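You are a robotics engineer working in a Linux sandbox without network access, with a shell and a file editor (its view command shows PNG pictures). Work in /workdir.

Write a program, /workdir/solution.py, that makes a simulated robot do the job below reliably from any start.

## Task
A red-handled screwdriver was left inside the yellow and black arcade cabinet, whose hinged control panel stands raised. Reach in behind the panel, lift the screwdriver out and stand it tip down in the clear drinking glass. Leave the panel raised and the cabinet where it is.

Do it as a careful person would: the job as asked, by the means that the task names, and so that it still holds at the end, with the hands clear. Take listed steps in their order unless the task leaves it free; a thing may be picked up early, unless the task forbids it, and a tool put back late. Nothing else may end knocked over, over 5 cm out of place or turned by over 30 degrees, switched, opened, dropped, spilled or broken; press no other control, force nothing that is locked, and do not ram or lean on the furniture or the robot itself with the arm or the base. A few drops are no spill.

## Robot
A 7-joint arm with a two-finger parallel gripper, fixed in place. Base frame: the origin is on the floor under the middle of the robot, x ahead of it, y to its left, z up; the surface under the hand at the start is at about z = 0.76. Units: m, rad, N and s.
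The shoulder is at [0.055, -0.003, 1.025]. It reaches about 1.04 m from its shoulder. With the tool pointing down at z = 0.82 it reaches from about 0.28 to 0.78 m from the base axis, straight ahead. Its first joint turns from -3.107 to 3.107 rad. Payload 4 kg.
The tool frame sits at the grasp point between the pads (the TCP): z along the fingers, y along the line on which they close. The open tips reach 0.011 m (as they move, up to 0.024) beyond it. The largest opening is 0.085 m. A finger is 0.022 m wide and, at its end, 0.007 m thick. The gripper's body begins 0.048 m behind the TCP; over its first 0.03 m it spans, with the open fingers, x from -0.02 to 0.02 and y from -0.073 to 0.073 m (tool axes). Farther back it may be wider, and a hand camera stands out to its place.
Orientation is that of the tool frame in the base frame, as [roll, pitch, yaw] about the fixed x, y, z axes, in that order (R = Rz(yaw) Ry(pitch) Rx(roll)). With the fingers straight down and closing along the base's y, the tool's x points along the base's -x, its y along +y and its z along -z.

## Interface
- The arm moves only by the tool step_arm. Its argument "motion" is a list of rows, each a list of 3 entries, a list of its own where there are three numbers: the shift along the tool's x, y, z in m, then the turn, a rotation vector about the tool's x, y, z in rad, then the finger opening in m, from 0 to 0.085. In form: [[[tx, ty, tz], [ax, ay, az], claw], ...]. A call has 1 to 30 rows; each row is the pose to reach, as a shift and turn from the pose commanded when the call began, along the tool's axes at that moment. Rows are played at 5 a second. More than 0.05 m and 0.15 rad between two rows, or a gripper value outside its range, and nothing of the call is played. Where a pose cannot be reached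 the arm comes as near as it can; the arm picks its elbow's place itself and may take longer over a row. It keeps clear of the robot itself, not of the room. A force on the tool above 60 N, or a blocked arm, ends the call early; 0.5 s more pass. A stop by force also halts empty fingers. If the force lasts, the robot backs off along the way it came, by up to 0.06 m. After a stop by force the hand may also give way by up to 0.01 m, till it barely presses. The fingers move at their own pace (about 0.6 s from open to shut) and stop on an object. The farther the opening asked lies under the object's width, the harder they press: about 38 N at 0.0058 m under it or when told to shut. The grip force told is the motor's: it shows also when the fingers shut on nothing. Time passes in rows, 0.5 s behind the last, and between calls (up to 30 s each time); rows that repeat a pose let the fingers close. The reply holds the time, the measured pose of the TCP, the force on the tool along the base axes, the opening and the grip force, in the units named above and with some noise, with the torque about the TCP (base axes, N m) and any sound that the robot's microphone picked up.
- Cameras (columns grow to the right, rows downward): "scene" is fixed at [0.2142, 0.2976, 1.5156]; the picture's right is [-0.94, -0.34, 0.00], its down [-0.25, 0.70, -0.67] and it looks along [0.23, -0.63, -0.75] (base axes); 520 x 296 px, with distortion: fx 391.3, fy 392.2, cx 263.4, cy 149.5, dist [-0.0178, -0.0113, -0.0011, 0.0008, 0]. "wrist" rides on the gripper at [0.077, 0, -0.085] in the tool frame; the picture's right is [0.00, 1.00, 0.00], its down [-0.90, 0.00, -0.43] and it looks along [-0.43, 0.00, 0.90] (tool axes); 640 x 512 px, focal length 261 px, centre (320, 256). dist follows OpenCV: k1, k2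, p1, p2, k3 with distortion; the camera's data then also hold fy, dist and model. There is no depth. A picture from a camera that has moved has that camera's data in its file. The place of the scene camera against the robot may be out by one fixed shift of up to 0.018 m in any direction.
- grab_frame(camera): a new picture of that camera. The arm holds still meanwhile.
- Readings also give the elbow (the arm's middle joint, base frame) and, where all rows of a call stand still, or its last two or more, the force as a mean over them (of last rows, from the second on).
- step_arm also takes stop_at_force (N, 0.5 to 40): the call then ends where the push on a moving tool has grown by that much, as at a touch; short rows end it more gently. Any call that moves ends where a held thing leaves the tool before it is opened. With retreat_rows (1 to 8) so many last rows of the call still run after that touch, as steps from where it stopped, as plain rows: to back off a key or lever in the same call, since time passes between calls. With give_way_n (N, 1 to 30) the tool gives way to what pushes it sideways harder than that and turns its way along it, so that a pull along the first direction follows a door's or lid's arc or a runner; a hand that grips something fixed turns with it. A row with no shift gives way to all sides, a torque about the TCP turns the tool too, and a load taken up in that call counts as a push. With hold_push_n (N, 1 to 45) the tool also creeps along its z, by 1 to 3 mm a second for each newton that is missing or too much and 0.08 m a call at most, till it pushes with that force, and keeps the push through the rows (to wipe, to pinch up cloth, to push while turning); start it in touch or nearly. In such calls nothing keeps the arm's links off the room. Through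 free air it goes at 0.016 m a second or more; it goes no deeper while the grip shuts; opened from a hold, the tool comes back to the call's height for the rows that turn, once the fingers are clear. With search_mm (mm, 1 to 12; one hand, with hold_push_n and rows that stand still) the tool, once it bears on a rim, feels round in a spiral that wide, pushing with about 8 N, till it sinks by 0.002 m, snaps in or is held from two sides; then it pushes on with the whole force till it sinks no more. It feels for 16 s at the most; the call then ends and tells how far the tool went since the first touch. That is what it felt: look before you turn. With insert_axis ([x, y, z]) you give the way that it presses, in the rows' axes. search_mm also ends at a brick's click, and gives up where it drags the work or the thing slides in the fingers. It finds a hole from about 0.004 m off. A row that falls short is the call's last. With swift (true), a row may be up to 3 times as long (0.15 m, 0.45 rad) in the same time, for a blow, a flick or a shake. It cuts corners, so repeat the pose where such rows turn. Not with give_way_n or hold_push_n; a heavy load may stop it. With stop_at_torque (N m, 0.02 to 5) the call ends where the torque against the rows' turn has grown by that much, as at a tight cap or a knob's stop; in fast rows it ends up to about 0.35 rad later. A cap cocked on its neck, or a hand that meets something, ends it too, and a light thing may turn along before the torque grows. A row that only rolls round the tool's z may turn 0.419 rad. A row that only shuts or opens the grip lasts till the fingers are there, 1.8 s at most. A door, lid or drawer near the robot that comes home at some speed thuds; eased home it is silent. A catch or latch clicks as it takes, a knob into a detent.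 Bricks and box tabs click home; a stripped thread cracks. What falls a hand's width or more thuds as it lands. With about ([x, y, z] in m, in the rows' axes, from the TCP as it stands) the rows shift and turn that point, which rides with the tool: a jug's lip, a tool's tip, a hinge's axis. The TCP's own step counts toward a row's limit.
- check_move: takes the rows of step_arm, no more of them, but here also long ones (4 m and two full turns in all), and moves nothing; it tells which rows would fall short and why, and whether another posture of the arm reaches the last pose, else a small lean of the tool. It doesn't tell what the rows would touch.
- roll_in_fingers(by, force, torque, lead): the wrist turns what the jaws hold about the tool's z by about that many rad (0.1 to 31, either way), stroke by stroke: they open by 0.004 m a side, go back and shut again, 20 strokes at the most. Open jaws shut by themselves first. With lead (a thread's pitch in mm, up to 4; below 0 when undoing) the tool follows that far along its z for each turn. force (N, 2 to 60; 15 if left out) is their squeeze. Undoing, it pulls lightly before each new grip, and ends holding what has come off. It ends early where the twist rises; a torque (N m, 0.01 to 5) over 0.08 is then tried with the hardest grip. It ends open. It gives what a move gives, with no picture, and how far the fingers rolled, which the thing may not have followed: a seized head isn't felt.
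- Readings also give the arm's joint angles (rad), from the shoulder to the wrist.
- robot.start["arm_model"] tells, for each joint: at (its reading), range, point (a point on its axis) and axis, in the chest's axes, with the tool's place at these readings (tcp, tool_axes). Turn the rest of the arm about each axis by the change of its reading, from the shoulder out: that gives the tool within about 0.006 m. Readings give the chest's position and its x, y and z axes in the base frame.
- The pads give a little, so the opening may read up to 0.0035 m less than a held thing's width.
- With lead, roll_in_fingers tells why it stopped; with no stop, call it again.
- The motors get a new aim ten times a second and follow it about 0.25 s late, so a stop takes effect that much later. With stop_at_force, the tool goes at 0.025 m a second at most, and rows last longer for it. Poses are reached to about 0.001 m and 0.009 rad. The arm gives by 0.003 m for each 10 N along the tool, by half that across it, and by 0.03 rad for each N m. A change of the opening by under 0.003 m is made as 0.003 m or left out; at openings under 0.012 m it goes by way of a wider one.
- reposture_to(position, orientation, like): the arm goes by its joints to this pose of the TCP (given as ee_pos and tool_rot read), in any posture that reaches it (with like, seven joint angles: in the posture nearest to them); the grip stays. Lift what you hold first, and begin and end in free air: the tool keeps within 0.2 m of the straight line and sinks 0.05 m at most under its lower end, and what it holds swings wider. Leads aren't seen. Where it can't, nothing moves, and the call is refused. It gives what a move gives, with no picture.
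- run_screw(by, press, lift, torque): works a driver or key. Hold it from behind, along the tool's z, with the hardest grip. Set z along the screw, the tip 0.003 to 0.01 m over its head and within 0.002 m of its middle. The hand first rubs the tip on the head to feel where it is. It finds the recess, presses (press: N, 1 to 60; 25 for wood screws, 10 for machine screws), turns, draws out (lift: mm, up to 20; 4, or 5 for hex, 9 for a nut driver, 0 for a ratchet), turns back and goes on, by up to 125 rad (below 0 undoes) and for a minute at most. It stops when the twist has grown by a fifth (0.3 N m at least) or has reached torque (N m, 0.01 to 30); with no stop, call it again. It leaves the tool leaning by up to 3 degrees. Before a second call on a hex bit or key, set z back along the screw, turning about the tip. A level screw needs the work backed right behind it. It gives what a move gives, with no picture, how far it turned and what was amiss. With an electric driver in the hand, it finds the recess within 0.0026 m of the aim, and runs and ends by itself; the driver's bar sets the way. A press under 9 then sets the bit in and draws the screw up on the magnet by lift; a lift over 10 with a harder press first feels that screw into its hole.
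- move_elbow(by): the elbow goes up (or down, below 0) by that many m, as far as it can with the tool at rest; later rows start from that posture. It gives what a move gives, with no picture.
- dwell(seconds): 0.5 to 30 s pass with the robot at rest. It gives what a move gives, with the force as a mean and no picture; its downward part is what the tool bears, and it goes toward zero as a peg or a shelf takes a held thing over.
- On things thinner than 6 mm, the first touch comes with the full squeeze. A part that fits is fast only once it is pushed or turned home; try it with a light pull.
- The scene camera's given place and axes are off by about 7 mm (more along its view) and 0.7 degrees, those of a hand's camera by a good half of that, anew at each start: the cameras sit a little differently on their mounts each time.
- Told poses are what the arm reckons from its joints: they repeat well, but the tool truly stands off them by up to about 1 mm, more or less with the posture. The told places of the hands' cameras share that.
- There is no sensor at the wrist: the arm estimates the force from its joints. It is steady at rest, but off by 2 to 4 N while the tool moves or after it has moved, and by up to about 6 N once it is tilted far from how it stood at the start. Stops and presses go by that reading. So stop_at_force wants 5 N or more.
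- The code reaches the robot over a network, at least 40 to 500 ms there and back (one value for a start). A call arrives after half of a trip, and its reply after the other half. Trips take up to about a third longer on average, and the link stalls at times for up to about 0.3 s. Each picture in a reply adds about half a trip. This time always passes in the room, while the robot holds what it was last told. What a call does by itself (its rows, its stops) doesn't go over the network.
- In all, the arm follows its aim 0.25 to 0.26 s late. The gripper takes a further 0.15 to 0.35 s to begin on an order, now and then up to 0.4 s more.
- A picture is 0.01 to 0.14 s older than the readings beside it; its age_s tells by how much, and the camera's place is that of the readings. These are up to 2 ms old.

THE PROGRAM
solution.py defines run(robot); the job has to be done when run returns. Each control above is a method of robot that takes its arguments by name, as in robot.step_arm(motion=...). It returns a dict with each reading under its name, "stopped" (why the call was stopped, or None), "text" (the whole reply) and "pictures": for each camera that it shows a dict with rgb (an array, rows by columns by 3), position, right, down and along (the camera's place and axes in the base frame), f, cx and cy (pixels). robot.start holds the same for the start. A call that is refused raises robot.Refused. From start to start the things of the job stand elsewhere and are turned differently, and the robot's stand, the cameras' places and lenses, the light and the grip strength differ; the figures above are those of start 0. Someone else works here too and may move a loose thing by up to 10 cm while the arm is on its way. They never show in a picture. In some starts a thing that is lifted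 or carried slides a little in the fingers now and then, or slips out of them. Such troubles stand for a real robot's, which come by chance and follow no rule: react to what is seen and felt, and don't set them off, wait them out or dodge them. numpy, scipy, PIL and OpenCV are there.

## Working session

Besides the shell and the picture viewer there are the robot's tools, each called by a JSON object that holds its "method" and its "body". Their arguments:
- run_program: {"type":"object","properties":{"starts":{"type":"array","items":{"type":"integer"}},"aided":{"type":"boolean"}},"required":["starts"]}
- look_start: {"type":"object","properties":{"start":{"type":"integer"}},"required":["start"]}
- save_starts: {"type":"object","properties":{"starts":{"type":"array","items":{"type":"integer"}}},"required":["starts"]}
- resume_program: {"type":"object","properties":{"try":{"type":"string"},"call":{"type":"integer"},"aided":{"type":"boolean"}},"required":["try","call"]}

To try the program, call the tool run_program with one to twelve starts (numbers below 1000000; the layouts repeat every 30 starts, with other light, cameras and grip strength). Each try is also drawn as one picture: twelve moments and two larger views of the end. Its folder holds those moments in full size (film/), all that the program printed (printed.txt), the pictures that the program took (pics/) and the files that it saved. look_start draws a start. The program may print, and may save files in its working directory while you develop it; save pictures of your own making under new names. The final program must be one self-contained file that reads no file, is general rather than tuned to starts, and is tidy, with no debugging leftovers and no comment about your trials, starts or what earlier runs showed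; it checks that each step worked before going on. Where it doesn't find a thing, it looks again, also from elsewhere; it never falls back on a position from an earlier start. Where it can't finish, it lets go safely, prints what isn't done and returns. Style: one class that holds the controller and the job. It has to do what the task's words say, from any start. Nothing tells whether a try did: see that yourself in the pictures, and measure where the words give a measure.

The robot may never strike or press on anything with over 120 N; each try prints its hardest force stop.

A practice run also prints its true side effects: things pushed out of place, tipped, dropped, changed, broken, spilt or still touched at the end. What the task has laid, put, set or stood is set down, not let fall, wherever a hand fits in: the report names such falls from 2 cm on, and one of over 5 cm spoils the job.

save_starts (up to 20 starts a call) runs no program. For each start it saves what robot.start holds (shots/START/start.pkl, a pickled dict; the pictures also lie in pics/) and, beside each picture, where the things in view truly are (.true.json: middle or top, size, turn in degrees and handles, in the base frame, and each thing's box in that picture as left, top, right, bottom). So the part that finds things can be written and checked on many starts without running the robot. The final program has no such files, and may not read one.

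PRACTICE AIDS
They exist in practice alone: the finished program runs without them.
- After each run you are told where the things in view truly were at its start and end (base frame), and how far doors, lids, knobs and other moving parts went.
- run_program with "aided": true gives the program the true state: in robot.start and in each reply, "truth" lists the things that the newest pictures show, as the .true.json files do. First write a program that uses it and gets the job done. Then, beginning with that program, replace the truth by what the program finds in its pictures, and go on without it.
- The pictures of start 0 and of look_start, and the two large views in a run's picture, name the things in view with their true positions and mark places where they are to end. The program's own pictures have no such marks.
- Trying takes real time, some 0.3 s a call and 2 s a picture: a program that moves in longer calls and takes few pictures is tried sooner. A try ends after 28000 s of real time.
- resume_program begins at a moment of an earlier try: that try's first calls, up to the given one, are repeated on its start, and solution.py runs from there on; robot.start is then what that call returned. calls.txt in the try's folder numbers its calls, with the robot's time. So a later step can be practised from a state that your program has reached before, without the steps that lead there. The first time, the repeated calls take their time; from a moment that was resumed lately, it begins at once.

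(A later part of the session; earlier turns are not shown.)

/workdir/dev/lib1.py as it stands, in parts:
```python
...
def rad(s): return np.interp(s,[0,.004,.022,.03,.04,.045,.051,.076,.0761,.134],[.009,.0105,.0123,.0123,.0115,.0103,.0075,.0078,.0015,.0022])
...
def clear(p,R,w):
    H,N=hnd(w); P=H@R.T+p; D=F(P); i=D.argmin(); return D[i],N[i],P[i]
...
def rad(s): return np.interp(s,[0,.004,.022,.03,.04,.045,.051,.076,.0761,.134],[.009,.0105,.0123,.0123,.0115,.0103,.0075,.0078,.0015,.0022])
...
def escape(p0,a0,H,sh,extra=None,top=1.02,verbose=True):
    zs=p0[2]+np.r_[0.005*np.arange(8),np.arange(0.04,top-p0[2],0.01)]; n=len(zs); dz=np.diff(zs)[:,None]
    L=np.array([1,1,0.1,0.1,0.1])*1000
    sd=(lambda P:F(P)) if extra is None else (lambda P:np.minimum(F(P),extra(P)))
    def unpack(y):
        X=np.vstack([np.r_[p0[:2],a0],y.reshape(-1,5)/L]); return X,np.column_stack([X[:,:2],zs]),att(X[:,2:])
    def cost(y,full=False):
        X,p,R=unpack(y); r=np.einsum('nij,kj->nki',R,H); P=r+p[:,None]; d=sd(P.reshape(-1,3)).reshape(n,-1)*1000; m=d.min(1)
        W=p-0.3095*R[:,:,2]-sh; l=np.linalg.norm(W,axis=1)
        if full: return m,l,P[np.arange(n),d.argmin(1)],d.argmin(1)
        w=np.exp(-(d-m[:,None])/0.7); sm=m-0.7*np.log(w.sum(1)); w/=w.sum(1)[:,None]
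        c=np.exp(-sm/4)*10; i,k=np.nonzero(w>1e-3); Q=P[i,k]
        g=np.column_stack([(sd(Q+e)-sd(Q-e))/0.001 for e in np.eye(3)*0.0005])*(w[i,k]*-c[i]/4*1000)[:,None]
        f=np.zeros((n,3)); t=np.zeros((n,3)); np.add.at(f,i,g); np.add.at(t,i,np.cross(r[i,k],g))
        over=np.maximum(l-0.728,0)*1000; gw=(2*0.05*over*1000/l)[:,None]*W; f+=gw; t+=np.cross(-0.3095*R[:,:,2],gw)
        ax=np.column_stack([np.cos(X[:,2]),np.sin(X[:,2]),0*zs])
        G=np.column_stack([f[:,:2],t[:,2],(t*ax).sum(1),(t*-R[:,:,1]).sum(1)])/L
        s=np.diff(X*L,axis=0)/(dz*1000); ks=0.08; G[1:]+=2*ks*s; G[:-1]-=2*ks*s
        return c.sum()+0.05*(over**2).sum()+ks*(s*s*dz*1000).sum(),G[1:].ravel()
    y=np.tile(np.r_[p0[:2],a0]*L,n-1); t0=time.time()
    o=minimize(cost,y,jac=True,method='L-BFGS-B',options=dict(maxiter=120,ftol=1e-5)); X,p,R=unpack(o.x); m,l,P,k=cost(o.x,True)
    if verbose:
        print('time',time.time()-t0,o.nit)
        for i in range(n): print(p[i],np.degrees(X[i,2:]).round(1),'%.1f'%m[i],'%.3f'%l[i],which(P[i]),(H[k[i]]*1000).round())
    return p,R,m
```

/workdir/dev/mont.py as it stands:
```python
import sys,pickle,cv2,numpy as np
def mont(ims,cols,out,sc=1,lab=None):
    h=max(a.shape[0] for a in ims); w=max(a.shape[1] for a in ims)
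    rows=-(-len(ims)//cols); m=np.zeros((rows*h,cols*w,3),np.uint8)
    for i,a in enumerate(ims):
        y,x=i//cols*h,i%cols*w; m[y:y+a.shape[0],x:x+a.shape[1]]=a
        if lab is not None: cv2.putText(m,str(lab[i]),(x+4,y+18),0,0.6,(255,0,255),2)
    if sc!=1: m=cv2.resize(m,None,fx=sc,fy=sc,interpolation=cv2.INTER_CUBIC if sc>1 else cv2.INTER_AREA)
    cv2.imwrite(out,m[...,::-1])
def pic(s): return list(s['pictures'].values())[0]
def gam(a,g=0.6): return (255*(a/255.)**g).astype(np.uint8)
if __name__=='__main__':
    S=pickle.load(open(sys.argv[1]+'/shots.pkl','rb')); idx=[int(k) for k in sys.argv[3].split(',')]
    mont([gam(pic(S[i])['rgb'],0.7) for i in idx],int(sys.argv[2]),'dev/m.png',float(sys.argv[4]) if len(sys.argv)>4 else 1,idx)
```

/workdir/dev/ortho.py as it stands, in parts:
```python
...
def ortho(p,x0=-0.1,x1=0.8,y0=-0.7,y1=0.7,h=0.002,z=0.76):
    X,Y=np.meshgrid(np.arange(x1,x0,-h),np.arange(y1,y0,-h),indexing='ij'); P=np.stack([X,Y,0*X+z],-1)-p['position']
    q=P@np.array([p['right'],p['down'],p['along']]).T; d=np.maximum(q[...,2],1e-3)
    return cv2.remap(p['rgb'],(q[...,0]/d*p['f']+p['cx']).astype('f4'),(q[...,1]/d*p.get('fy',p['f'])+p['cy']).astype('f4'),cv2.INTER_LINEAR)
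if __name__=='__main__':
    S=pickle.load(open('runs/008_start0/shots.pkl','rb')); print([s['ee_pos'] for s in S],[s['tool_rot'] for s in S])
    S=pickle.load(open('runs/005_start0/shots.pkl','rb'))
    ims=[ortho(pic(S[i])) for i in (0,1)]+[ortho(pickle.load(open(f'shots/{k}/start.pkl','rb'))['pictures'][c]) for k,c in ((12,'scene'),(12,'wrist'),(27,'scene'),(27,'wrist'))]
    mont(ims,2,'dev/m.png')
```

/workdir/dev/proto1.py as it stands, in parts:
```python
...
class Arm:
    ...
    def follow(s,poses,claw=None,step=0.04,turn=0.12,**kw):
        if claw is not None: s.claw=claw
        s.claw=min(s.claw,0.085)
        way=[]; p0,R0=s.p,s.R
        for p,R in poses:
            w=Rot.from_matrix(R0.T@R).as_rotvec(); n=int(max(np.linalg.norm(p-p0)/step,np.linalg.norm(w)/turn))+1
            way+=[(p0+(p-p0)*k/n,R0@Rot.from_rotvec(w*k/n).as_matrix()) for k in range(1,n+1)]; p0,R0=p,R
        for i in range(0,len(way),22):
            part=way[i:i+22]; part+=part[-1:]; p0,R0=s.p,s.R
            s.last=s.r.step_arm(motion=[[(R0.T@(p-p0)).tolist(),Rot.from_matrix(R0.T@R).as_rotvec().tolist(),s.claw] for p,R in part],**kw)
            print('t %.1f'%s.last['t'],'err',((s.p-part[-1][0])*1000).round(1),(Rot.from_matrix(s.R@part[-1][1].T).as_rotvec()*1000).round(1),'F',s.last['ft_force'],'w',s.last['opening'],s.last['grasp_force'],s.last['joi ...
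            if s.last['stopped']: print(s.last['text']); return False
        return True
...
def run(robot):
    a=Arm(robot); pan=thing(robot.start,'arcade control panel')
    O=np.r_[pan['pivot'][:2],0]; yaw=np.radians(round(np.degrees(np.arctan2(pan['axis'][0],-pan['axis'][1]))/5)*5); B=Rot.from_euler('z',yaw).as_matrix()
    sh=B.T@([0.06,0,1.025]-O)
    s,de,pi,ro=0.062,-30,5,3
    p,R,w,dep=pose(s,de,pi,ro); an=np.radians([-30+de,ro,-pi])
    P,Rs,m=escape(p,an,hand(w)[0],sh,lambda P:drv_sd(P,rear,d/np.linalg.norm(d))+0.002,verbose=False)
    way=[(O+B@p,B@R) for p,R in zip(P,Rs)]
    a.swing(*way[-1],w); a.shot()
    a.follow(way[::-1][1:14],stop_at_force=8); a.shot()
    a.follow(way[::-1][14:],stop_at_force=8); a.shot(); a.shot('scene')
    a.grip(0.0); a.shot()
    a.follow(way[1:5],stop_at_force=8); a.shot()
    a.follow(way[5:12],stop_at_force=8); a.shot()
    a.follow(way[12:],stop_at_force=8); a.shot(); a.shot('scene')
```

View /workdir/dev/m.png

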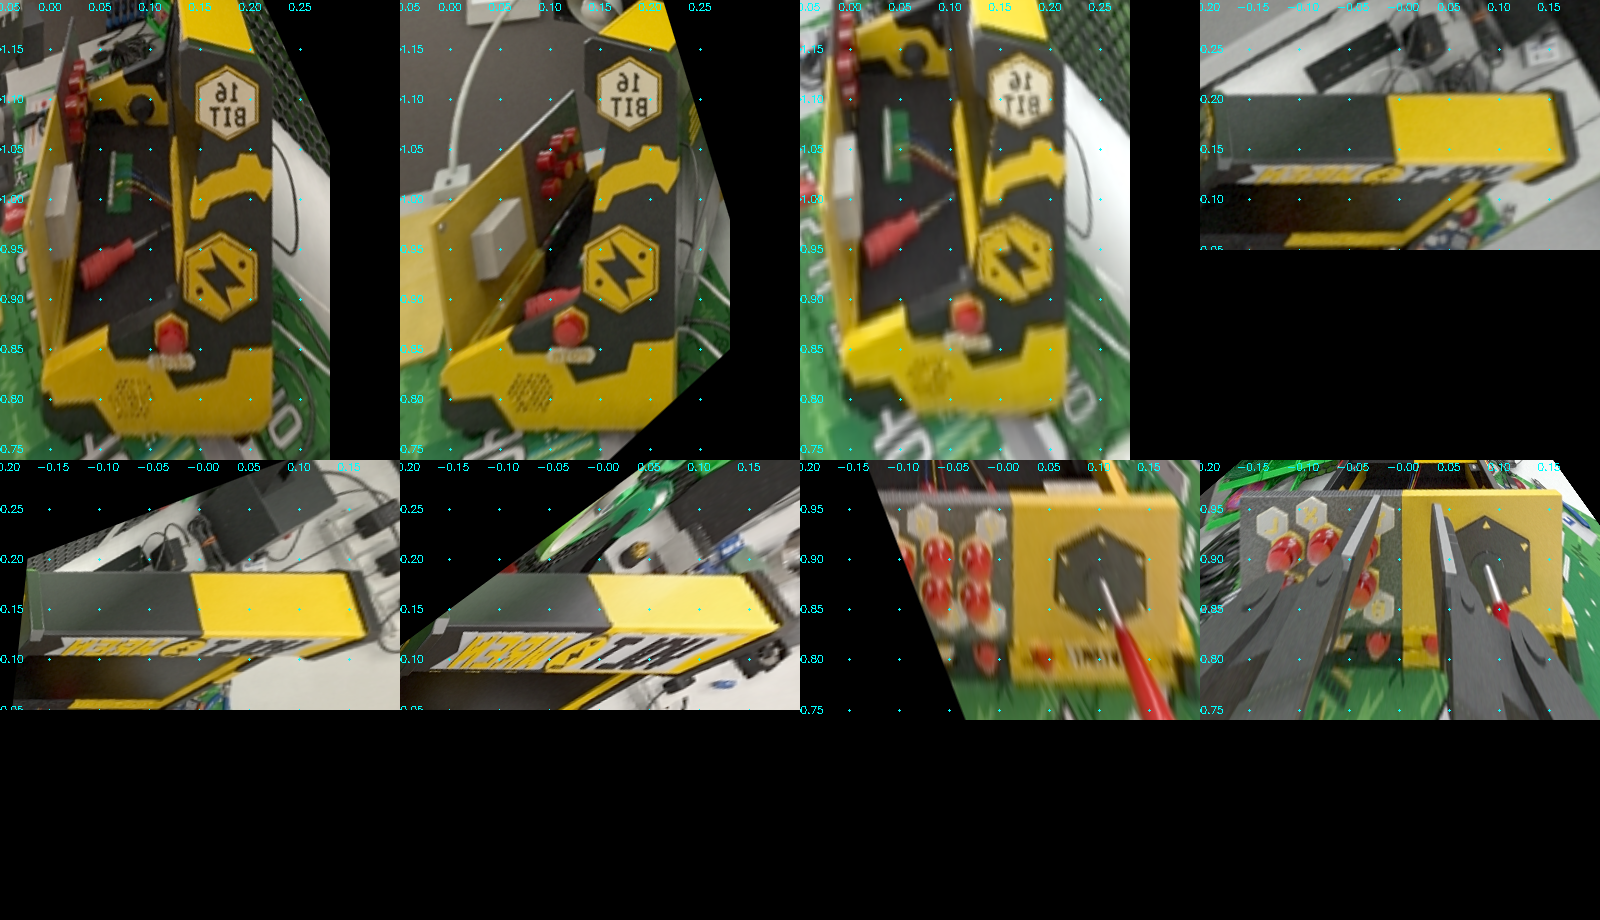

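```bash
cd /workdir; cat > dev/coarse.py <<'EOF'
import pickle,numpy as np,cv2,time,sys
from scipy.spatial.transform import Rotation as Rot
from mont import *
PIV={}
for piv,ks in {(0.616,-0.301,30):[0,3,4,5,6,7,13,14,16,19,21],(0.616,-0.251,30):[1,10,18,22,24,29],(0.616,-0.351,30):[2,9,15,17,23,26],(0.616,-0.401,30):[11],(0.666,-0.251,30):[8,20],(0.616,-0.601,30):[12,28],(0.251,0.666,120):[25],(0.79,0.365,75):[27]}.items():
    for k in ks: PIV[k]=piv
# (u,z) from, (u,z) to, v from, v to, yellow
FACES=[((-0.010,0.83),(-0.029,0.955),0.008,0.042,1),((-0.027,0.942),(-0.029,0.957),0.05,0.155,1),((-0.014,0.86),(-0.023,0.915),0.07,0.13,0),((-0.010,0.83),(-0.029,0.955),-0.155,-0.01,0),
((-0.024,0.955),(-0.006,0.84),0.008,0.045,1),((-0.024,0.955),(-0.006,0.84),0.125,0.155,1),((-0.024,0.955),(-0.006,0.84),-0.155,-0.01,0),
((0.138,0.925),(0.157,1.05),-0.135,0.135,0),((0.131,0.893),(0.133,0.903),0.008,0.155,1),((0.131,0.893),(0.133,0.903),-0.155,-0.008,0),((0.137,0.92),(0.157,1.05),0.155,0.155,1),
((0.145,1.155),(0.185,1.155),0.008,0.155,1),((0.145,1.155),(0.185,1.155),-0.155,-0.008,0),((0.06,0.783),(0.115,0.783),0.06,0.14,0),
((0.01,0.845),(0.052,0.863),0.171,0.171,1),((0.01,0.845),(0.052,0.863),-0.171,-0.171,1),((0.068,0.87),(0.11,0.888),0.171,0.171,0),((0.068,0.87),(0.11,0.888),-0.171,-0.171,0)]
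SIDES=[(0.11,0.21,0.78,0.803,1),(0.015,0.05,0.812,0.838,1),(0.19,0.215,0.81,0.84,1),(0.16,0.21,1.013,1.027,1),(0.15,0.19,0.905,0.95,1),(0.15,0.215,0.862,0.875,0),(0.175,0.215,0.978,0.99,0),(0.16,0.215,1.052,1.062,0),(0.065,0.095,0.855,0.868,0)]
def model(h=0.022):
    P=[];N=[];C=[]
    span=lambda a,b:np.linspace(a,b,int(np.linalg.norm(np.subtract(b,a))/h+1.5))
    for a,b,v0,v1,c in FACES:
        for u,z in span(a,b):
            for v in span(v0,v1): P.append((u,v,z)); N.append((a[1]-b[1],0,b[0]-a[0])); C.append(c)
    for u0,u1,z0,z1,c in SIDES:
        for u in span(u0,u1):
            for z in span(z0,z1):
                for s in (1,-1): P.append((u,s*0.1775,z)); N.append((0,s,0)); C.append(c)
    N=np.array(N,float); return np.array(P),N/np.linalg.norm(N,axis=1)[:,None],np.array(C,bool)
P,N,C=model()
def maps(rgb,blur):
    r,g,b=np.moveaxis(rgb.astype(np.float32),2,0)
    Y=np.clip(((g-b)/(r+25)-0.2)/0.2,0,1)*(g<1.05*r)*(g>0.55*r)
    D=np.clip((0.5-rgb.max(2)/np.percentile(rgb,92))/0.15,0,1)*(1-Y)
    return [cv2.GaussianBlur(a.astype(np.float32),(0,0),blur) for a in (Y-0.25,0.6*D-Y-0.2)]
def score(p,M,xy,yaw):
    B=Rot.from_euler('z',yaw).as_matrix(); A=np.array([p['right'],p['down'],p['along']]).T
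    o=np.column_stack([xy,np.zeros(len(xy))])-p['position']; Q=P@B.T; n=N@B.T
    q=((o@A).astype('f4')[:,None]+(Q@A).astype('f4')); d=np.maximum(q[...,2],0.05)
    w=np.clip(-(o@n.T+(Q*n).sum(1))/np.linalg.norm(q,axis=2)*2,0,1)*(q[...,2]>0.05)
    x,y=(q[...,0]/d*p['f']+p['cx']).astype('f4'),(q[...,1]/d*p['f']+p['cy']).astype('f4')
    s=[(cv2.remap(m,x[:,c],y[:,c],cv2.INTER_NEAREST)*w[:,c]).sum(1)/(w[:,c].sum(1)+15) for m,c in zip(M,(C,~C))]
    return s[0]+s[1]+np.minimum(*s)
def search(p):
    M=maps(p['rgb'],2.5); g=np.mgrid[-1:1:0.016,-1:1:0.016].reshape(2,-1).T; r=np.hypot(*g.T); g=g[(r>0.4)&(r<1.0)]; az=np.arctan2(g[:,1],g[:,0]); out=[]
    for yaw in np.radians(np.arange(-180,180,7.5)):
        xy=g[np.cos(az-yaw)>-0.2]; s=score(p,M,xy,yaw); i=s.argmax(); out.append((s[i],*xy[i],yaw))
    return np.array(sorted(out)[::-1])
if __name__=='__main__':
    print(len(P),C.sum())
    for k in range(30):
        p=pickle.load(open(f'shots/{k}/start.pkl','rb'))['pictures']['scene']; t=time.time(); o=search(p); T=PIV[k]
        far=[a for a in o if np.hypot(a[1]-T[0],a[2]-T[1])>0.07 or abs(np.degrees(a[3])-T[2])>25]
        print(k,'%.2f'%o[0,0],((o[0,1:3]-T[:2])*1000).round(),round(np.degrees(o[0,3])-T[2],1),'other %.2f'%far[0][0],'%.1fs'%(time.time()-t))
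EOF
python dev/coarse.py
```

```text
495 182
0 0.59 [  0. -11.] -0.0 other 0.43 8.1s
1 0.63 [0. 3.] -0.0 other 0.41 7.2s
2 0.37 [ 0. -9.] -0.0 other 0.29 7.2s
3 0.62 [  0. -11.] -0.0 other 0.37 7.6s
4 0.31 [ -32. -219.] -172.5 other 0.31 7.3s
5 0.34 [128. -91.] 37.5 other 0.34 7.7s
6 0.39 [  0. -11.] -0.0 other 0.38 7.6s
7 0.67 [ 16. -11.] -0.0 other 0.40 7.3s
8 0.77 [ 30. -13.] -0.0 other 0.53 7.7s
9 0.66 [ 0. -9.] -0.0 other 0.38 7.3s
10 0.87 [  0. -13.] -0.0 other 0.44 7.5s
11 0.65 [  0. -39.] -0.0 other 0.37 7.6s
12 0.73 [0. 1.] -0.0 other 0.40 7.4s
13 0.60 [ 16. -27.] -0.0 other 0.45 7.5s
14 0.75 [16.  5.] -0.0 other 0.39 7.6s
15 0.87 [0. 7.] -0.0 other 0.50 7.2s
16 0.53 [ 16. -11.] -0.0 other 0.43 7.4s
17 0.47 [ 16. -25.] 7.5 other 0.36 7.4s
18 0.61 [ 16. -29.] -0.0 other 0.54 7.1s
19 0.66 [ 32. -11.] -0.0 other 0.50 7.3s
20 0.61 [ -2. -13.] -0.0 other 0.44 7.1s
21 0.45 [ 48. -11.] 7.5 other 0.41 7.0s
22 0.83 [0. 3.] -0.0 other 0.50 7.1s
23 0.58 [ 16. -41.] -0.0 other 0.47 7.6s
24 0.50 [0. 3.] -0.0 other 0.34 7.1s
25 0.70 [-3. 14.] -0.0 other 0.43 7.2s
26 0.48 [16. -9.] -0.0 other 0.41 7.7s
27 0.58 [50. -5.] 0.0 other 0.44 7.5s
28 0.70 [0. 1.] -0.0 other 0.37 7.3s
29 0.68 [ 16. -29.] -0.0 other 0.50 7.7s
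```

```bash
cd /workdir; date; cat > dev/job.py <<'EOF'
"""Lift the screwdriver out of the arcade cabinet and stand it tip down in the glass.

Behind the raised panel the hand can only pinch the screwdriver by its neck, and from that
hold the tip cannot reach the bottom of the glass. So the screwdriver is laid on the table
and taken again by the end of its handle.

Units are m and rad. A pose is (position, rotation matrix); a screwdriver is (rear end, unit
vector to the tip). Cabinet coordinates are u (inward from the panel's hinge), v (to the left
along the hinge) and the height z.
"""
from functools import lru_cache

import cv2
import numpy as np
from numpy.linalg import norm
from scipy import ndimage, optimize
from scipy.spatial.transform import Rotation

UP = np.array([0.0, 0.0, 1.0])
TABLE = 0.76
FAR = 0.06  # clearances beyond this are all alike

# The robot.
SHOULDER = np.array([0.06, 0.0, 1.025])
UPPER_ARM, FOREARM, WRIST, REACH = 0.4208, 0.3143, 0.3095, 0.729
MAST = np.array([-0.06, 0.17])
PAD, WIDEST = 0.011, 0.085  # half the width of a finger; largest opening
LENS = np.array([0.077, 0.0, -0.0855])
LENS_AXES = np.array([[0, -0.9026, -0.4305], [1, 0, 0], [0, -0.4305, 0.9026]])
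FINGER_ROW = 278  # the fingers hide the wrist picture below this row

# The screwdriver: radius along its length, from the rear end.
LENGTH, RED_FROM, RED_TO, BELLY, SLOPE = 0.134, 0.003, 0.076, 0.026, 0.05
PROFILE = np.array([(0, 0.009), (0.004, 0.0105), (0.022, 0.0123), (0.03, 0.0123), (0.04, 0.0115),
                    (0.045, 0.0103), (0.051, 0.0075), (0.076, 0.0078), (0.0761, 0.0015),
                    (0.134, 0.0022)]).T
HANDLE_HOLD = 0.018
HOLDS = {HANDLE_HOLD: 0.0, 0.062: 0.001, 0.069: 0.001, 0.09: 0.002}  # place: clearance it costs

# The glass.
RIM_HEIGHT, RIM_RADIUS, GLASS_BOTTOM = TABLE + 0.092, 0.0385, TABLE + 0.012

# The cabinet's solids: an outline in (u, z) and its extent in v.
CABINET_FLOOR = 0.783
WALL = [(-0.008, 0.76), (-0.008, 0.836), (0.002, 0.843), (0.057, 0.866), (0.11, 0.888),
        (0.128, 0.903), (0.14, 0.988), (0.155, 1.078), (0.128, 1.1), (0.122, 1.157),
        (0.223, 1.157), (0.223, 0.76)]
LATCH = [(0.112, 0.874), (0.13, 0.882), (0.13, 0.86), (0.112, 0.86)]
SPEAKER = [(0.068, 0.79), (0.068, 0.83), (0.108, 0.83), (0.108, 0.79)]
SOLIDS = [
    ([(-0.003, 0.822), (-0.0257, 0.9645), (-0.0306, 0.9636), (-0.008, 0.821)], -0.163, 0.163),  # panel
    ([(0.0042, 0.9246), (0.0121, 0.8769), (-0.011, 0.873), (-0.019, 0.921)], 0.054, 0.1142),  # its switch box
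    ([(-0.025, 0.91), (-0.082, 0.903), (-0.078, 0.873), (-0.015, 0.88)], 0.068, 0.1),  # joystick
    ([(-0.002, 0.934), (0.01, 0.862), (-0.026, 0.856), (-0.038, 0.928)], -0.128, -0.022),  # buttons
    ([(0.008, 0.76), (0.008, 0.822), (-0.012, 0.822), (-0.012, 0.76)], -0.165, 0.165),  # front board
    ([(0.1287, 0.8827), (0.1335, 0.9133), (0.159, 1.075), (0.131, 1.103), (0.13, 1.155),
      (0.223, 1.155), (0.223, 0.8827)], -0.165, 0.165),  # screen and marquee
    (WALL, 0.1635, 0.1775), (WALL, -0.1775, -0.1635),
    (LATCH, 0.142, 0.165), (LATCH, -0.165, -0.142),
    (SPEAKER, 0.146, 0.165), (SPEAKER, -0.165, -0.146)]
FIELD_LOW, FIELD_HIGH, FIELD_STEP = np.array([-0.15, -0.24, 0.74]), np.array([0.29, 0.24, 1.22]), 0.002

# Its paint. Faces across it: (u, z) to (u, z), extent in v, yellow or black.
PAINTED_FACES = [
    ((-0.01, 0.83), (-0.029, 0.955), 0.008, 0.042, True), ((-0.027, 0.942), (-0.029, 0.957), 0.05, 0.155, True),
    ((-0.014, 0.86), (-0.023, 0.915), 0.07, 0.13, False), ((-0.01, 0.83), (-0.029, 0.955), -0.155, -0.01, False),
    ((-0.024, 0.955), (-0.006, 0.84), 0.008, 0.045, True), ((-0.024, 0.955), (-0.006, 0.84), 0.125, 0.155, True),
    ((-0.024, 0.955), (-0.006, 0.84), -0.155, -0.01, False), ((0.138, 0.925), (0.157, 1.05), -0.135, 0.135, False),
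    ((0.131, 0.893), (0.133, 0.903), 0.008, 0.155, True), ((0.131, 0.893), (0.133, 0.903), -0.155, -0.008, False),
    ((0.137, 0.92), (0.157, 1.05), 0.155, 0.155, True), ((0.06, 0.783), (0.115, 0.783), 0.06, 0.14, False),
    ((0.145, 1.155), (0.185, 1.155), 0.008, 0.155, True), ((0.145, 1.155), (0.185, 1.155), -0.155, -0.008, False),
    ((0.01, 0.845), (0.052, 0.863), 0.171, 0.171, True), ((0.068, 0.87), (0.11, 0.888), 0.171, 0.171, False)]
# Patches on both side walls: extent in u, extent in z, yellow or black.
PAINTED_SIDES = [
    (0.11, 0.21, 0.78, 0.803, True), (0.015, 0.05, 0.812, 0.838, True), (0.19, 0.215, 0.81, 0.84, True),
    (0.16, 0.21, 1.013, 1.027, True), (0.15, 0.19, 0.905, 0.95, True), (0.15, 0.215, 0.862, 0.875, False),
    (0.175, 0.215, 0.978, 0.99, False), (0.16, 0.215, 1.052, 1.062, False), (0.065, 0.095, 0.855, 0.868, False)]
# Straight edges of the yellow paint: from, to, and the direction in which the yellow lies.
PANEL_EDGES = [
    ((-0.0306, 0.008, 0.9636), (-0.0306, 0.155, 0.9636), (1, 0, 0)),
    ((-0.0257, 0.008, 0.9645), (-0.0257, 0.155, 0.9645), (-1, 0, 0)),
    ((-0.0058, -0.0005, 0.8405), (-0.0246, -0.0005, 0.9578), (0, 1, 0)),
    ((-0.0107, 0.1625, 0.871), (-0.0246, 0.1625, 0.9578), (0, -1, 0))]
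BODY_EDGES = [
    ((0.1287, 0.01, 0.8827), (0.1287, 0.135, 0.8827), (0, 0, 1)),
    ((0.1355, 0.008, 0.9133), (0.1355, 0.135, 0.9133), (-1, 0, -1)),
    ((0.1294, -0.0005, 0.8864), (0.1341, -0.0005, 0.9096), (0, 1, 0)),
    ((0.1373, 0.1459, 0.925), (0.158, 0.1459, 1.057), (0, 1, 0)),
    ((0.0081, 0.008, 0.8216), (0.0081, 0.045, 0.8216), (-1, 0, 0)),
    ((0.0119, 0.1775, 0.8435), (0.0512, 0.1775, 0.8621), (0, -1, 0)),
    ((0.0119, -0.1775, 0.8435), (0.0512, -0.1775, 0.8621), (0, 1, 0)),
    ((0.0574, 0.167, 0.8651), (0.0574, 0.174, 0.8651), (-1, 0, 0)),
    ((0.0574, -0.167, 0.8651), (0.0574, -0.174, 0.8651), (-1, 0, 0))]

MAP_STEP = 0.005
MAP = np.stack(np.mgrid[-1:1:MAP_STEP, -1:1:MAP_STEP], axis=-1)  # cells of the table's plane


# ---------------------------------------------------------------------------------- geometry

def unit(v):
    return v / norm(v, axis=-1, keepdims=True)


def turn(rotvec):
    return Rotation.from_rotvec(rotvec).as_matrix()


def rotvec(matrix):
    return Rotation.from_matrix(matrix).as_rotvec()


def azimuth(v):
    return np.arctan2(v[1], v[0])


def level(angle):
    """The horizontal unit vector of that azimuth."""
    return np.array([np.cos(angle), np.sin(angle), 0.0])


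def attitude(angles):
    """Tool axes for (heading of its x, roll about that, pitch); straight down for no roll and pitch."""
    return Rotation.from_euler("ZXY", np.multiply(angles, [1, 1, -1])).as_matrix() * [1, -1, -1]


def triad(first, second):
    """Right-handed axes that start with one vector and have another in their first two's plane."""
    third = unit(np.cross(first, second))
    return np.column_stack([first, np.cross(third, first), third])


def span(a, b, step):
    """Evenly spaced points from a to b."""
    return np.linspace(a, b, int(np.ceil(norm(np.subtract(b, a)) / step)) + 1)


def on_plane(xy, height):
    return np.concatenate([xy, np.full_like(xy[..., :1], height)], axis=-1)


def both(a, b):
    """Signed distance to where two shapes at right angles overlap, from the distances to each."""
    return np.hypot(np.maximum(a, 0), np.maximum(b, 0)) + np.minimum(np.maximum(a, b), 0)


def cabinet_field():
    """Signed distance to the cabinet on a grid in its own coordinates."""
    u, v, z = (np.arange(a, b, FIELD_STEP, dtype=np.float32) for a, b in zip(FIELD_LOW, FIELD_HIGH))
    field = np.full((len(u), len(v), len(z)), FAR, np.float32)
    for outline, v0, v1 in SOLIDS:
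        outline = np.float32(outline) * 1000
        flat = np.float32([[-cv2.pointPolygonTest(outline, (a, b), True) for b in (1000 * z).tolist()]
                           for a in (1000 * u).tolist()]) / 1000
        np.minimum(field, both(flat[:, None], np.maximum(v0 - v, v - v1)[:, None]), out=field)
    return field


def cabinet_paint():
    """Points on the cabinet, their outward normals and whether they are yellow."""
    rows = [(u, v, z, a[1] - b[1], 0, b[0] - a[0], yellow) for a, b, v0, v1, yellow in PAINTED_FACES
            for u, z in span(a, b, 0.025) for v in span(v0, v1, 0.025)]
    rows += [(u, side * 0.1775, z, 0, side, 0, yellow) for u0, u1, z0, z1, yellow in PAINTED_SIDES
             for u in span(u0, u1, 0.025) for z in span(z0, z1, 0.025) for side in (1, -1)]
    rows = np.array(rows)
    return rows[:, :3], unit(rows[:, 3:6]), rows[:, 6] > 0


def radius(s):
    return np.interp(s, *PROFILE)


def driver_distance(points, driver, first=0.0, last=LENGTH):
    """Signed distance to the screwdriver, or to a stretch of it."""
    rear, axis = driver
    s = (points - rear) @ axis
    across = norm(points - rear - s[..., None] * axis, axis=-1)
    return both(across - radius(np.clip(s, first, last)), np.maximum(first - s, s - last))


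def driver_points(driver):
    """Points on the surface of the screwdriver."""
    rear, axis = driver
    s = span(0, LENGTH, 0.005)[:, None, None]
    angles = np.arange(12) * np.pi / 6
    ring = np.column_stack([np.cos(angles), np.sin(angles)]) @ triad(axis, np.roll(axis, 1) - 0.1)[:, 1:].T
    return (rear + s * axis + radius(s) * ring).reshape(-1, 3)


def finger_tip(claw):
    """How far the fingers reach beyond the TCP."""
    return np.interp(claw, [0.024, 0.045, 0.065, WIDEST], [0.024, 0.022, 0.0175, 0.011])


@lru_cache(maxsize=None)
def hand_points(opening):
    """Points on the hand and wrist in tool coordinates. The opening and the outlines are in mm."""
    def slab(outline, half, across):
        ring = np.vstack([span(a, b, 4)[:-1] for a, b in zip(outline, outline[1:] + outline[:1])])
        return np.vstack([np.insert(ring, across, t, axis=1) for t in span(-half, half, 8)])

    y, z = opening / 2, 1000 * finger_tip(opening / 1000)
    knuckle = [np.interp(opening, [0, 24, 45, 85], k) for k in ([63, 66, 68, 69.5], [-62, -68, -75, -87])]
    finger = np.vstack([
        slab([(y, z), (y + 7, z), (y + 13.5, z - 6), (y + 13.5, z - 38), (y, z - 38)], 11, 0),
        slab([(y + 13.5, z - 38), (y + 30, z - 44), (y + 32.5, z - 49), knuckle,
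              np.subtract(knuckle, 6), (40, -88)], 14, 0),
        slab([(y + 3, z - 45), (y + 14, z - 50), (24, -76), (8, -76)], 19.5, 0)])
    wrist = [(r * np.cos(a), r * np.sin(a), -depth) for a in np.arange(36) * np.pi / 18
             for r, depths in ((37.5, range(101, 245, 8)), (48, range(250, 360, 15))) for depth in depths]
    return np.vstack([
        finger, finger * [1, -1, 1], wrist,
        slab([(-20, -48), (20, -48), (42.5, -83), (37, -101), (-37, -101), (-42.5, -83)], 15, 0),
        slab([(-57, -82), (-33, -82), (-33, -118), (-57, -118)], 17, 1),
        slab([(99, -104), (89, -83), (66, -93), (76, -114)], 13, 1),
        slab([(37, -117), (70, -102), (74, -111), (37, -127)], 5, 1),
        slab([(37, -141), (80, -141), (80, -166), (37, -166)], 45, 1)]) / 1000


def posture(pose):
    """With the elbow up: shoulder-to-wrist vector, bend of the wrist and angle of the last joint."""
    position, axes = pose
    arm = position - WRIST * axes[:, 2] - SHOULDER
    cosine = (arm @ arm + FOREARM ** 2 - UPPER_ARM ** 2) / (2 * norm(arm) * FOREARM)
    rise = np.arcsin(arm[2] / norm(arm)) - np.arccos(np.clip(cosine, -1, 1))
    forearm = (np.cos(rise) * level(azimuth(arm)) + np.sin(rise) * UP) @ axes
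    return arm, np.arccos(np.clip(forearm[2], -1, 1)), azimuth(forearm)


def strain(pose):
    """Roughly by how much a pose lies outside those that the arm takes with ease."""
    arm, bend, roll = posture(pose)
    mast = norm(np.linspace(SHOULDER, [SHOULDER + arm, pose[0]][0], 8)[:, :2] - MAST, axis=1).min()
    return np.maximum(0, [norm(arm) - REACH, 0.29 - norm(arm), 0.22 - norm(arm[:2]), 0.1 * (0.11 - mast),
                          0.05 * (0.35 - bend), 0.05 * (bend - 1.9), 0.05 * (abs(roll) - 2.4)]).sum()


def to_polar(pose, last_joint):
    """A pose as (azimuth, radius, height, roll, tilt vector) about the arm's first axis."""
    position, axes = pose[0] - SHOULDER, pose[1]
    axes = turn(-azimuth(position) * UP) @ axes
    normal = np.cross(axes[:, 2], UP)
    tilt = normal / (norm(normal) + 1e-12) * np.arctan2(norm(normal), -axes[2, 2])
    roll = azimuth(turn(-tilt) @ axes[:, 0])
    roll += 2 * np.pi * round((last_joint - roll) / (2 * np.pi))
    return np.r_[azimuth(position), norm(position[:2]), pose[0][2], roll, tilt]


def from_polar(polar):
    """The pose back from to_polar, drawn in where the arm would not reach it."""
    outward = level(polar[0])
    axes = turn(polar[0] * UP) @ turn(polar[4:]) @ attitude([polar[3], 0, 0])
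    position = on_plane(SHOULDER[:2], polar[2]) + polar[1] * outward
    arm = position - WRIST * axes[:, 2] - SHOULDER
    excess = max(0.0, norm(arm) - REACH - 0.002)
    return position - outward * excess * norm(arm) / max(arm @ outward, 0.1), axes


def raised(pose, by):
    return pose[0] + by * UP, pose[1]


def sample(image, pixels):
    """The image's values at (column, row) places; 0 outside it."""
    return ndimage.map_coordinates(image, [pixels[..., 1], pixels[..., 0]], order=1)


class ScrewdriverJob:
    """The controller and the job. A step that cannot be done raises RuntimeError."""

    def __init__(self, robot):
        self.robot = robot
        self.state = robot.start
        self.pose = self.measured_pose()
        self.claw = min(self.state["opening"], WIDEST)
        self.field = cabinet_field()
        self.mount = np.zeros(6)  # how the wrist camera truly sits: shift and turn
        self.cabinet = None  # x, y and z of its origin, and its heading
        self.glass = None  # x and y of its middle
        self.held = None  # the screwdriver in tool coordinates
        self.bare = np.zeros(MAP.shape[:2], bool)  # where the table was seen to be bare

    # ------------------------------------------------------------------------------ moving

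    def measured_pose(self):
        return np.array(self.state["ee_pos"]), Rotation.from_euler("xyz", self.state["tool_rot"]).as_matrix()

    def follow(self, poses, guard=None):
        """Move through the poses, with guard stopping at that force. Tell whether the last was reached."""
        steps = []
        for (p0, r0), (p1, r1) in zip([self.pose] + poses, poses):
            spin = rotvec(r0.T @ r1)
            count = int(max(norm(p1 - p0) / 0.04, norm(spin) / 0.12)) + 1
            steps += [(p0 + t * (p1 - p0), r0 @ turn(t * spin)) for t in np.arange(1, count + 1) / count]
        for first in range(0, len(steps), 24):
            part, (p0, r0) = steps[first:first + 24], self.pose
            rows = [[((p - p0) @ r0).tolist(), rotvec(r0.T @ r).tolist(), self.claw] for p, r in part]
            self.state = self.robot.step_arm(motion=rows + rows[-1:], **({"stop_at_force": guard} if guard else {}))
            (p0, r0), (p1, r1) = part[-1], self.measured_pose()
            spin = rotvec(r0.T @ r1)
            if self.state["stopped"] or norm(p1 - p0) > 0.006 or norm(spin) > 0.04:
                self.pose = p1, r1
                return False
            self.pose = (p0 + p1) / 2, r0 @ turn(spin / 2)
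        return True

    def set_claw(self, opening):
        self.claw = float(min(opening, WIDEST))
        for _ in range(2):
            self.state = self.robot.step_arm(motion=[[[0, 0, 0], [0, 0, 0], self.claw]])

    def body(self, claw=None):
        """Points on the hand and what it holds, in tool coordinates."""
        hand = hand_points(round(1000 * min(self.state["opening"] if claw is None else claw, WIDEST)))
        return hand if self.held is None else np.vstack([hand, driver_points(self.held)])

    def in_cabinet(self, points):
        return (points - self.cabinet[:3]) @ turn(self.cabinet[3] * UP)

    def from_cabinet(self, points, cabinet=None):
        cabinet = self.cabinet if cabinet is None else cabinet
        return np.asarray(points) @ turn(-cabinet[3] * UP) + cabinet[:3]

    def distance(self, points):
        """Distance of points from the cabinet and the glass."""
        result = np.full(points.shape[:-1], FAR)
        if self.cabinet is not None:
            cells = np.moveaxis((self.in_cabinet(points) - FIELD_LOW) / FIELD_STEP, -1, 0)
            result = ndimage.map_coordinates(self.field, cells, float, order=1, cval=FAR)
        if self.glass is not None:
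            side = norm(points[..., :2] - self.glass, axis=-1) - RIM_RADIUS - 0.001
            result = np.minimum(result, both(side, points[..., 2] - RIM_HEIGHT))
        return result

    def clearance(self, pose, body):
        return self.distance(body @ pose[1].T + pose[0]).min()

    def travel(self, goal):
        """Swing to a pose by the clearest of several routes. Tell whether it was reached."""
        start = to_polar(self.pose, self.state["joint angles"][6])
        end = to_polar(goal, posture(goal)[2])
        routes = [[start, end]]
        for height in (max(start[2], end[2]), 1.0, 1.06, 1.12):
            for reach in (1.0, 0.5, 0.38):
                up = [np.r_[c[:2], max(c[2], height), c[3:]] for c in (start, end)]
                inward = [np.r_[c[0], min(c[1], reach), c[2:]] for c in up]
                routes.append([start, up[0], *inward, up[1], end])
        body, scale, options = self.body(), np.array([0.6, 1, 1, 0.3, 0.3, 0.3, 0.3]), []
        for route in routes:
            poses = [from_polar(c / scale) for a, b in zip(route, route[1:])
                     for c in span(a * scale, b * scale, 0.03)[1:]] + [goal]
            gaps = np.array([self.clearance(pose, body) for pose in poses])
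            options.append((np.sum(np.maximum(0, 0.04 - gaps) ** 2) + 1e-5 * len(poses), gaps.min(), poses))
        _, gap, poses = min(options, key=lambda option: option[0])
        return gap > min(0.008, self.clearance(self.pose, body)) and self.follow(poses)

    # ----------------------------------------------------------------------------- looking

    def look(self, camera="wrist"):
        """A new picture, with the pose of the tool if the camera rides on it."""
        view = dict(self.robot.grab_frame(camera=camera)["pictures"][camera])
        view["axes"] = np.column_stack([view["right"], view["down"], view["along"]])
        if camera == "wrist":
            view["tool"] = np.array(self.state["ee_pos"]), view["axes"] @ LENS_AXES.T
        return view

    def camera(self, view, mount=None):
        """Place and axes of the camera that took a picture."""
        if "tool" not in view:
            return view["position"], view["axes"]
        mount = self.mount if mount is None else mount
        position, axes = view["tool"]
        return position + axes @ (LENS + mount[:3]), view["axes"] @ turn(mount[3:])

    def project(self, view, points, mount=None):
        place, axes = self.camera(view, mount)
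        local = (points - place) @ axes
        return local[..., :2] / np.maximum(local[..., 2:], 1e-4) * view["f"] + [view["cx"] - 0.5, view["cy"] - 0.5]

    def rays(self, view, pixels):
        local = on_plane((pixels - [view["cx"] - 0.5, view["cy"] - 0.5]) / view["f"], 1.0)
        return unit(local @ self.camera(view)[1].T)

    @staticmethod
    def shown(view, pixels, margin=6):
        """Which pixels lie in the part of a wrist picture that the fingers leave open."""
        return ((pixels > margin) & (pixels < [view["rgb"].shape[1] - margin, FINGER_ROW])).all(axis=-1)

    def look_at(self, target, eye, heading):
        """A picture of the target from near eye, its top toward heading; None if there is no safe place."""
        body = self.body()

        def pose(x):
            axes = attitude(x[3:] + [heading, 0, 0])
            return eye + x[:3] - axes @ LENS, axes

        def misfit(x):
            position, axes = pose(x)
            seen = unit((target - eye - x[:3]) @ axes @ LENS_AXES)
            return np.r_[x / [0.04, 0.04, 0.03, 0.2, 0.6, 0.6], (seen[:2] - [0, -0.3]) / [0.3, 0.12],
                         strain((position, axes)) / 0.001, max(0, 0.04 - self.clearance((position, axes), body)) / 0.003]

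        goal = pose(optimize.least_squares(misfit, np.zeros(6), x_scale=0.05, max_nfev=40).x)
        return self.look() if self.clearance(goal, body) > 0.025 and self.travel(goal) else None

    # ------------------------------------------------------------------------- the cabinet

    def match_paint(self, views):
        """The cabinet pose whose yellow and black paint best matches the pictures."""
        points, normals, yellow = cabinet_paint()
        evidence = []
        for view in views:
            r, g, b = np.moveaxis(view["rgb"].astype(np.float32), 2, 0)
            gold = np.clip((g - b) / (r + 25) / 0.2 - 1, 0, 1) * (g < 1.05 * r) * (g > 0.55 * r)
            black = np.clip((0.5 - view["rgb"].max(axis=2) / np.percentile(view["rgb"], 92)) / 0.15, 0, 1)
            maps = [cv2.GaussianBlur(np.float32(m), (0, 0), 2.5) for m in (gold - 0.25, 0.6 * black * (1 - gold) - gold - 0.2)]
            evidence.append([m[:FINGER_ROW] if "tool" in view else m for m in maps])

        def score(places, heading, every=1):
            total, axes = 0, turn(heading * UP)
            spots = on_plane(places, 0.0)[:, None] + points[::every] @ axes.T
            for view, maps in zip(views, evidence):
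                facing = (unit(self.camera(view)[0] - spots) * (normals[::every] @ axes.T)).sum(axis=2)
                weight, pixels = np.clip(2 * facing, 0, 1), np.float32(self.project(view, spots))
                parts = [(cv2.remap(m, pixels[:, c].copy(), None, cv2.INTER_NEAREST) * weight[:, c]).sum(axis=1)
                         / weight[:, c].sum(axis=1).clip(15 / every) for m, c in zip(maps, (yellow[::every], ~yellow[::every]))]
                total = total + parts[0] + parts[1] + np.minimum(*parts)
            return total

        def best(places, headings, every):
            options = []
            for heading in headings:
                facing = places[places @ level(heading)[:2] > 0]
                if len(facing):
                    scores = score(facing, heading, every)
                    options.append((scores.max(), facing[scores.argmax()], heading))
            return sorted(options, key=lambda option: -option[0])

        grid = MAP[::4, ::4].reshape(-1, 2)
        options = best(grid[abs(norm(grid, axis=1) - 0.72) < 0.28], np.radians(np.arange(-180, 180, 10)), 3)[:8]
        near = np.mgrid[-4:5, -4:5].reshape(2, -1).T
        for step in (0.007, 0.002):
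            options = [best(place + step * near, heading + 7 * step * np.arange(-2, 3), 1)[0] for _, place, heading in options]
        _, place, heading = max(options, key=lambda option: option[0])
        return np.r_[place, 0.0, heading]

    def find_edges(self, view, edges, reach):
        """Search across the cabinet's edges in a picture: model points, found pixels, normals, share found."""
        r, g, b = np.moveaxis(view["rgb"].astype(np.float32), 2, 0)
        gold = (r + g) / 2 - b - 0.7 * abs(r - g)
        model, along, side = np.array([(p, unit(np.subtract(q, o)), s) for o, q, s in edges
                                       for p in span(o, q, 0.006)]).transpose(1, 0, 2)
        points = self.from_cabinet(model)
        pixels = self.project(view, points)
        along, side = (self.project(view, self.from_cabinet(model + 1e-3 * d)) - pixels for d in (along, side))
        along = along / (norm(along, axis=1, keepdims=True) + 1e-9)
        normal = along[:, ::-1] * [1, -1]
        normal *= np.sign((normal * side).sum(axis=1, keepdims=True))
        sight = points[:, None] + unit(self.camera(view)[0] - points)[:, None] * np.arange(0.012, 0.25, 0.003)[:, None]
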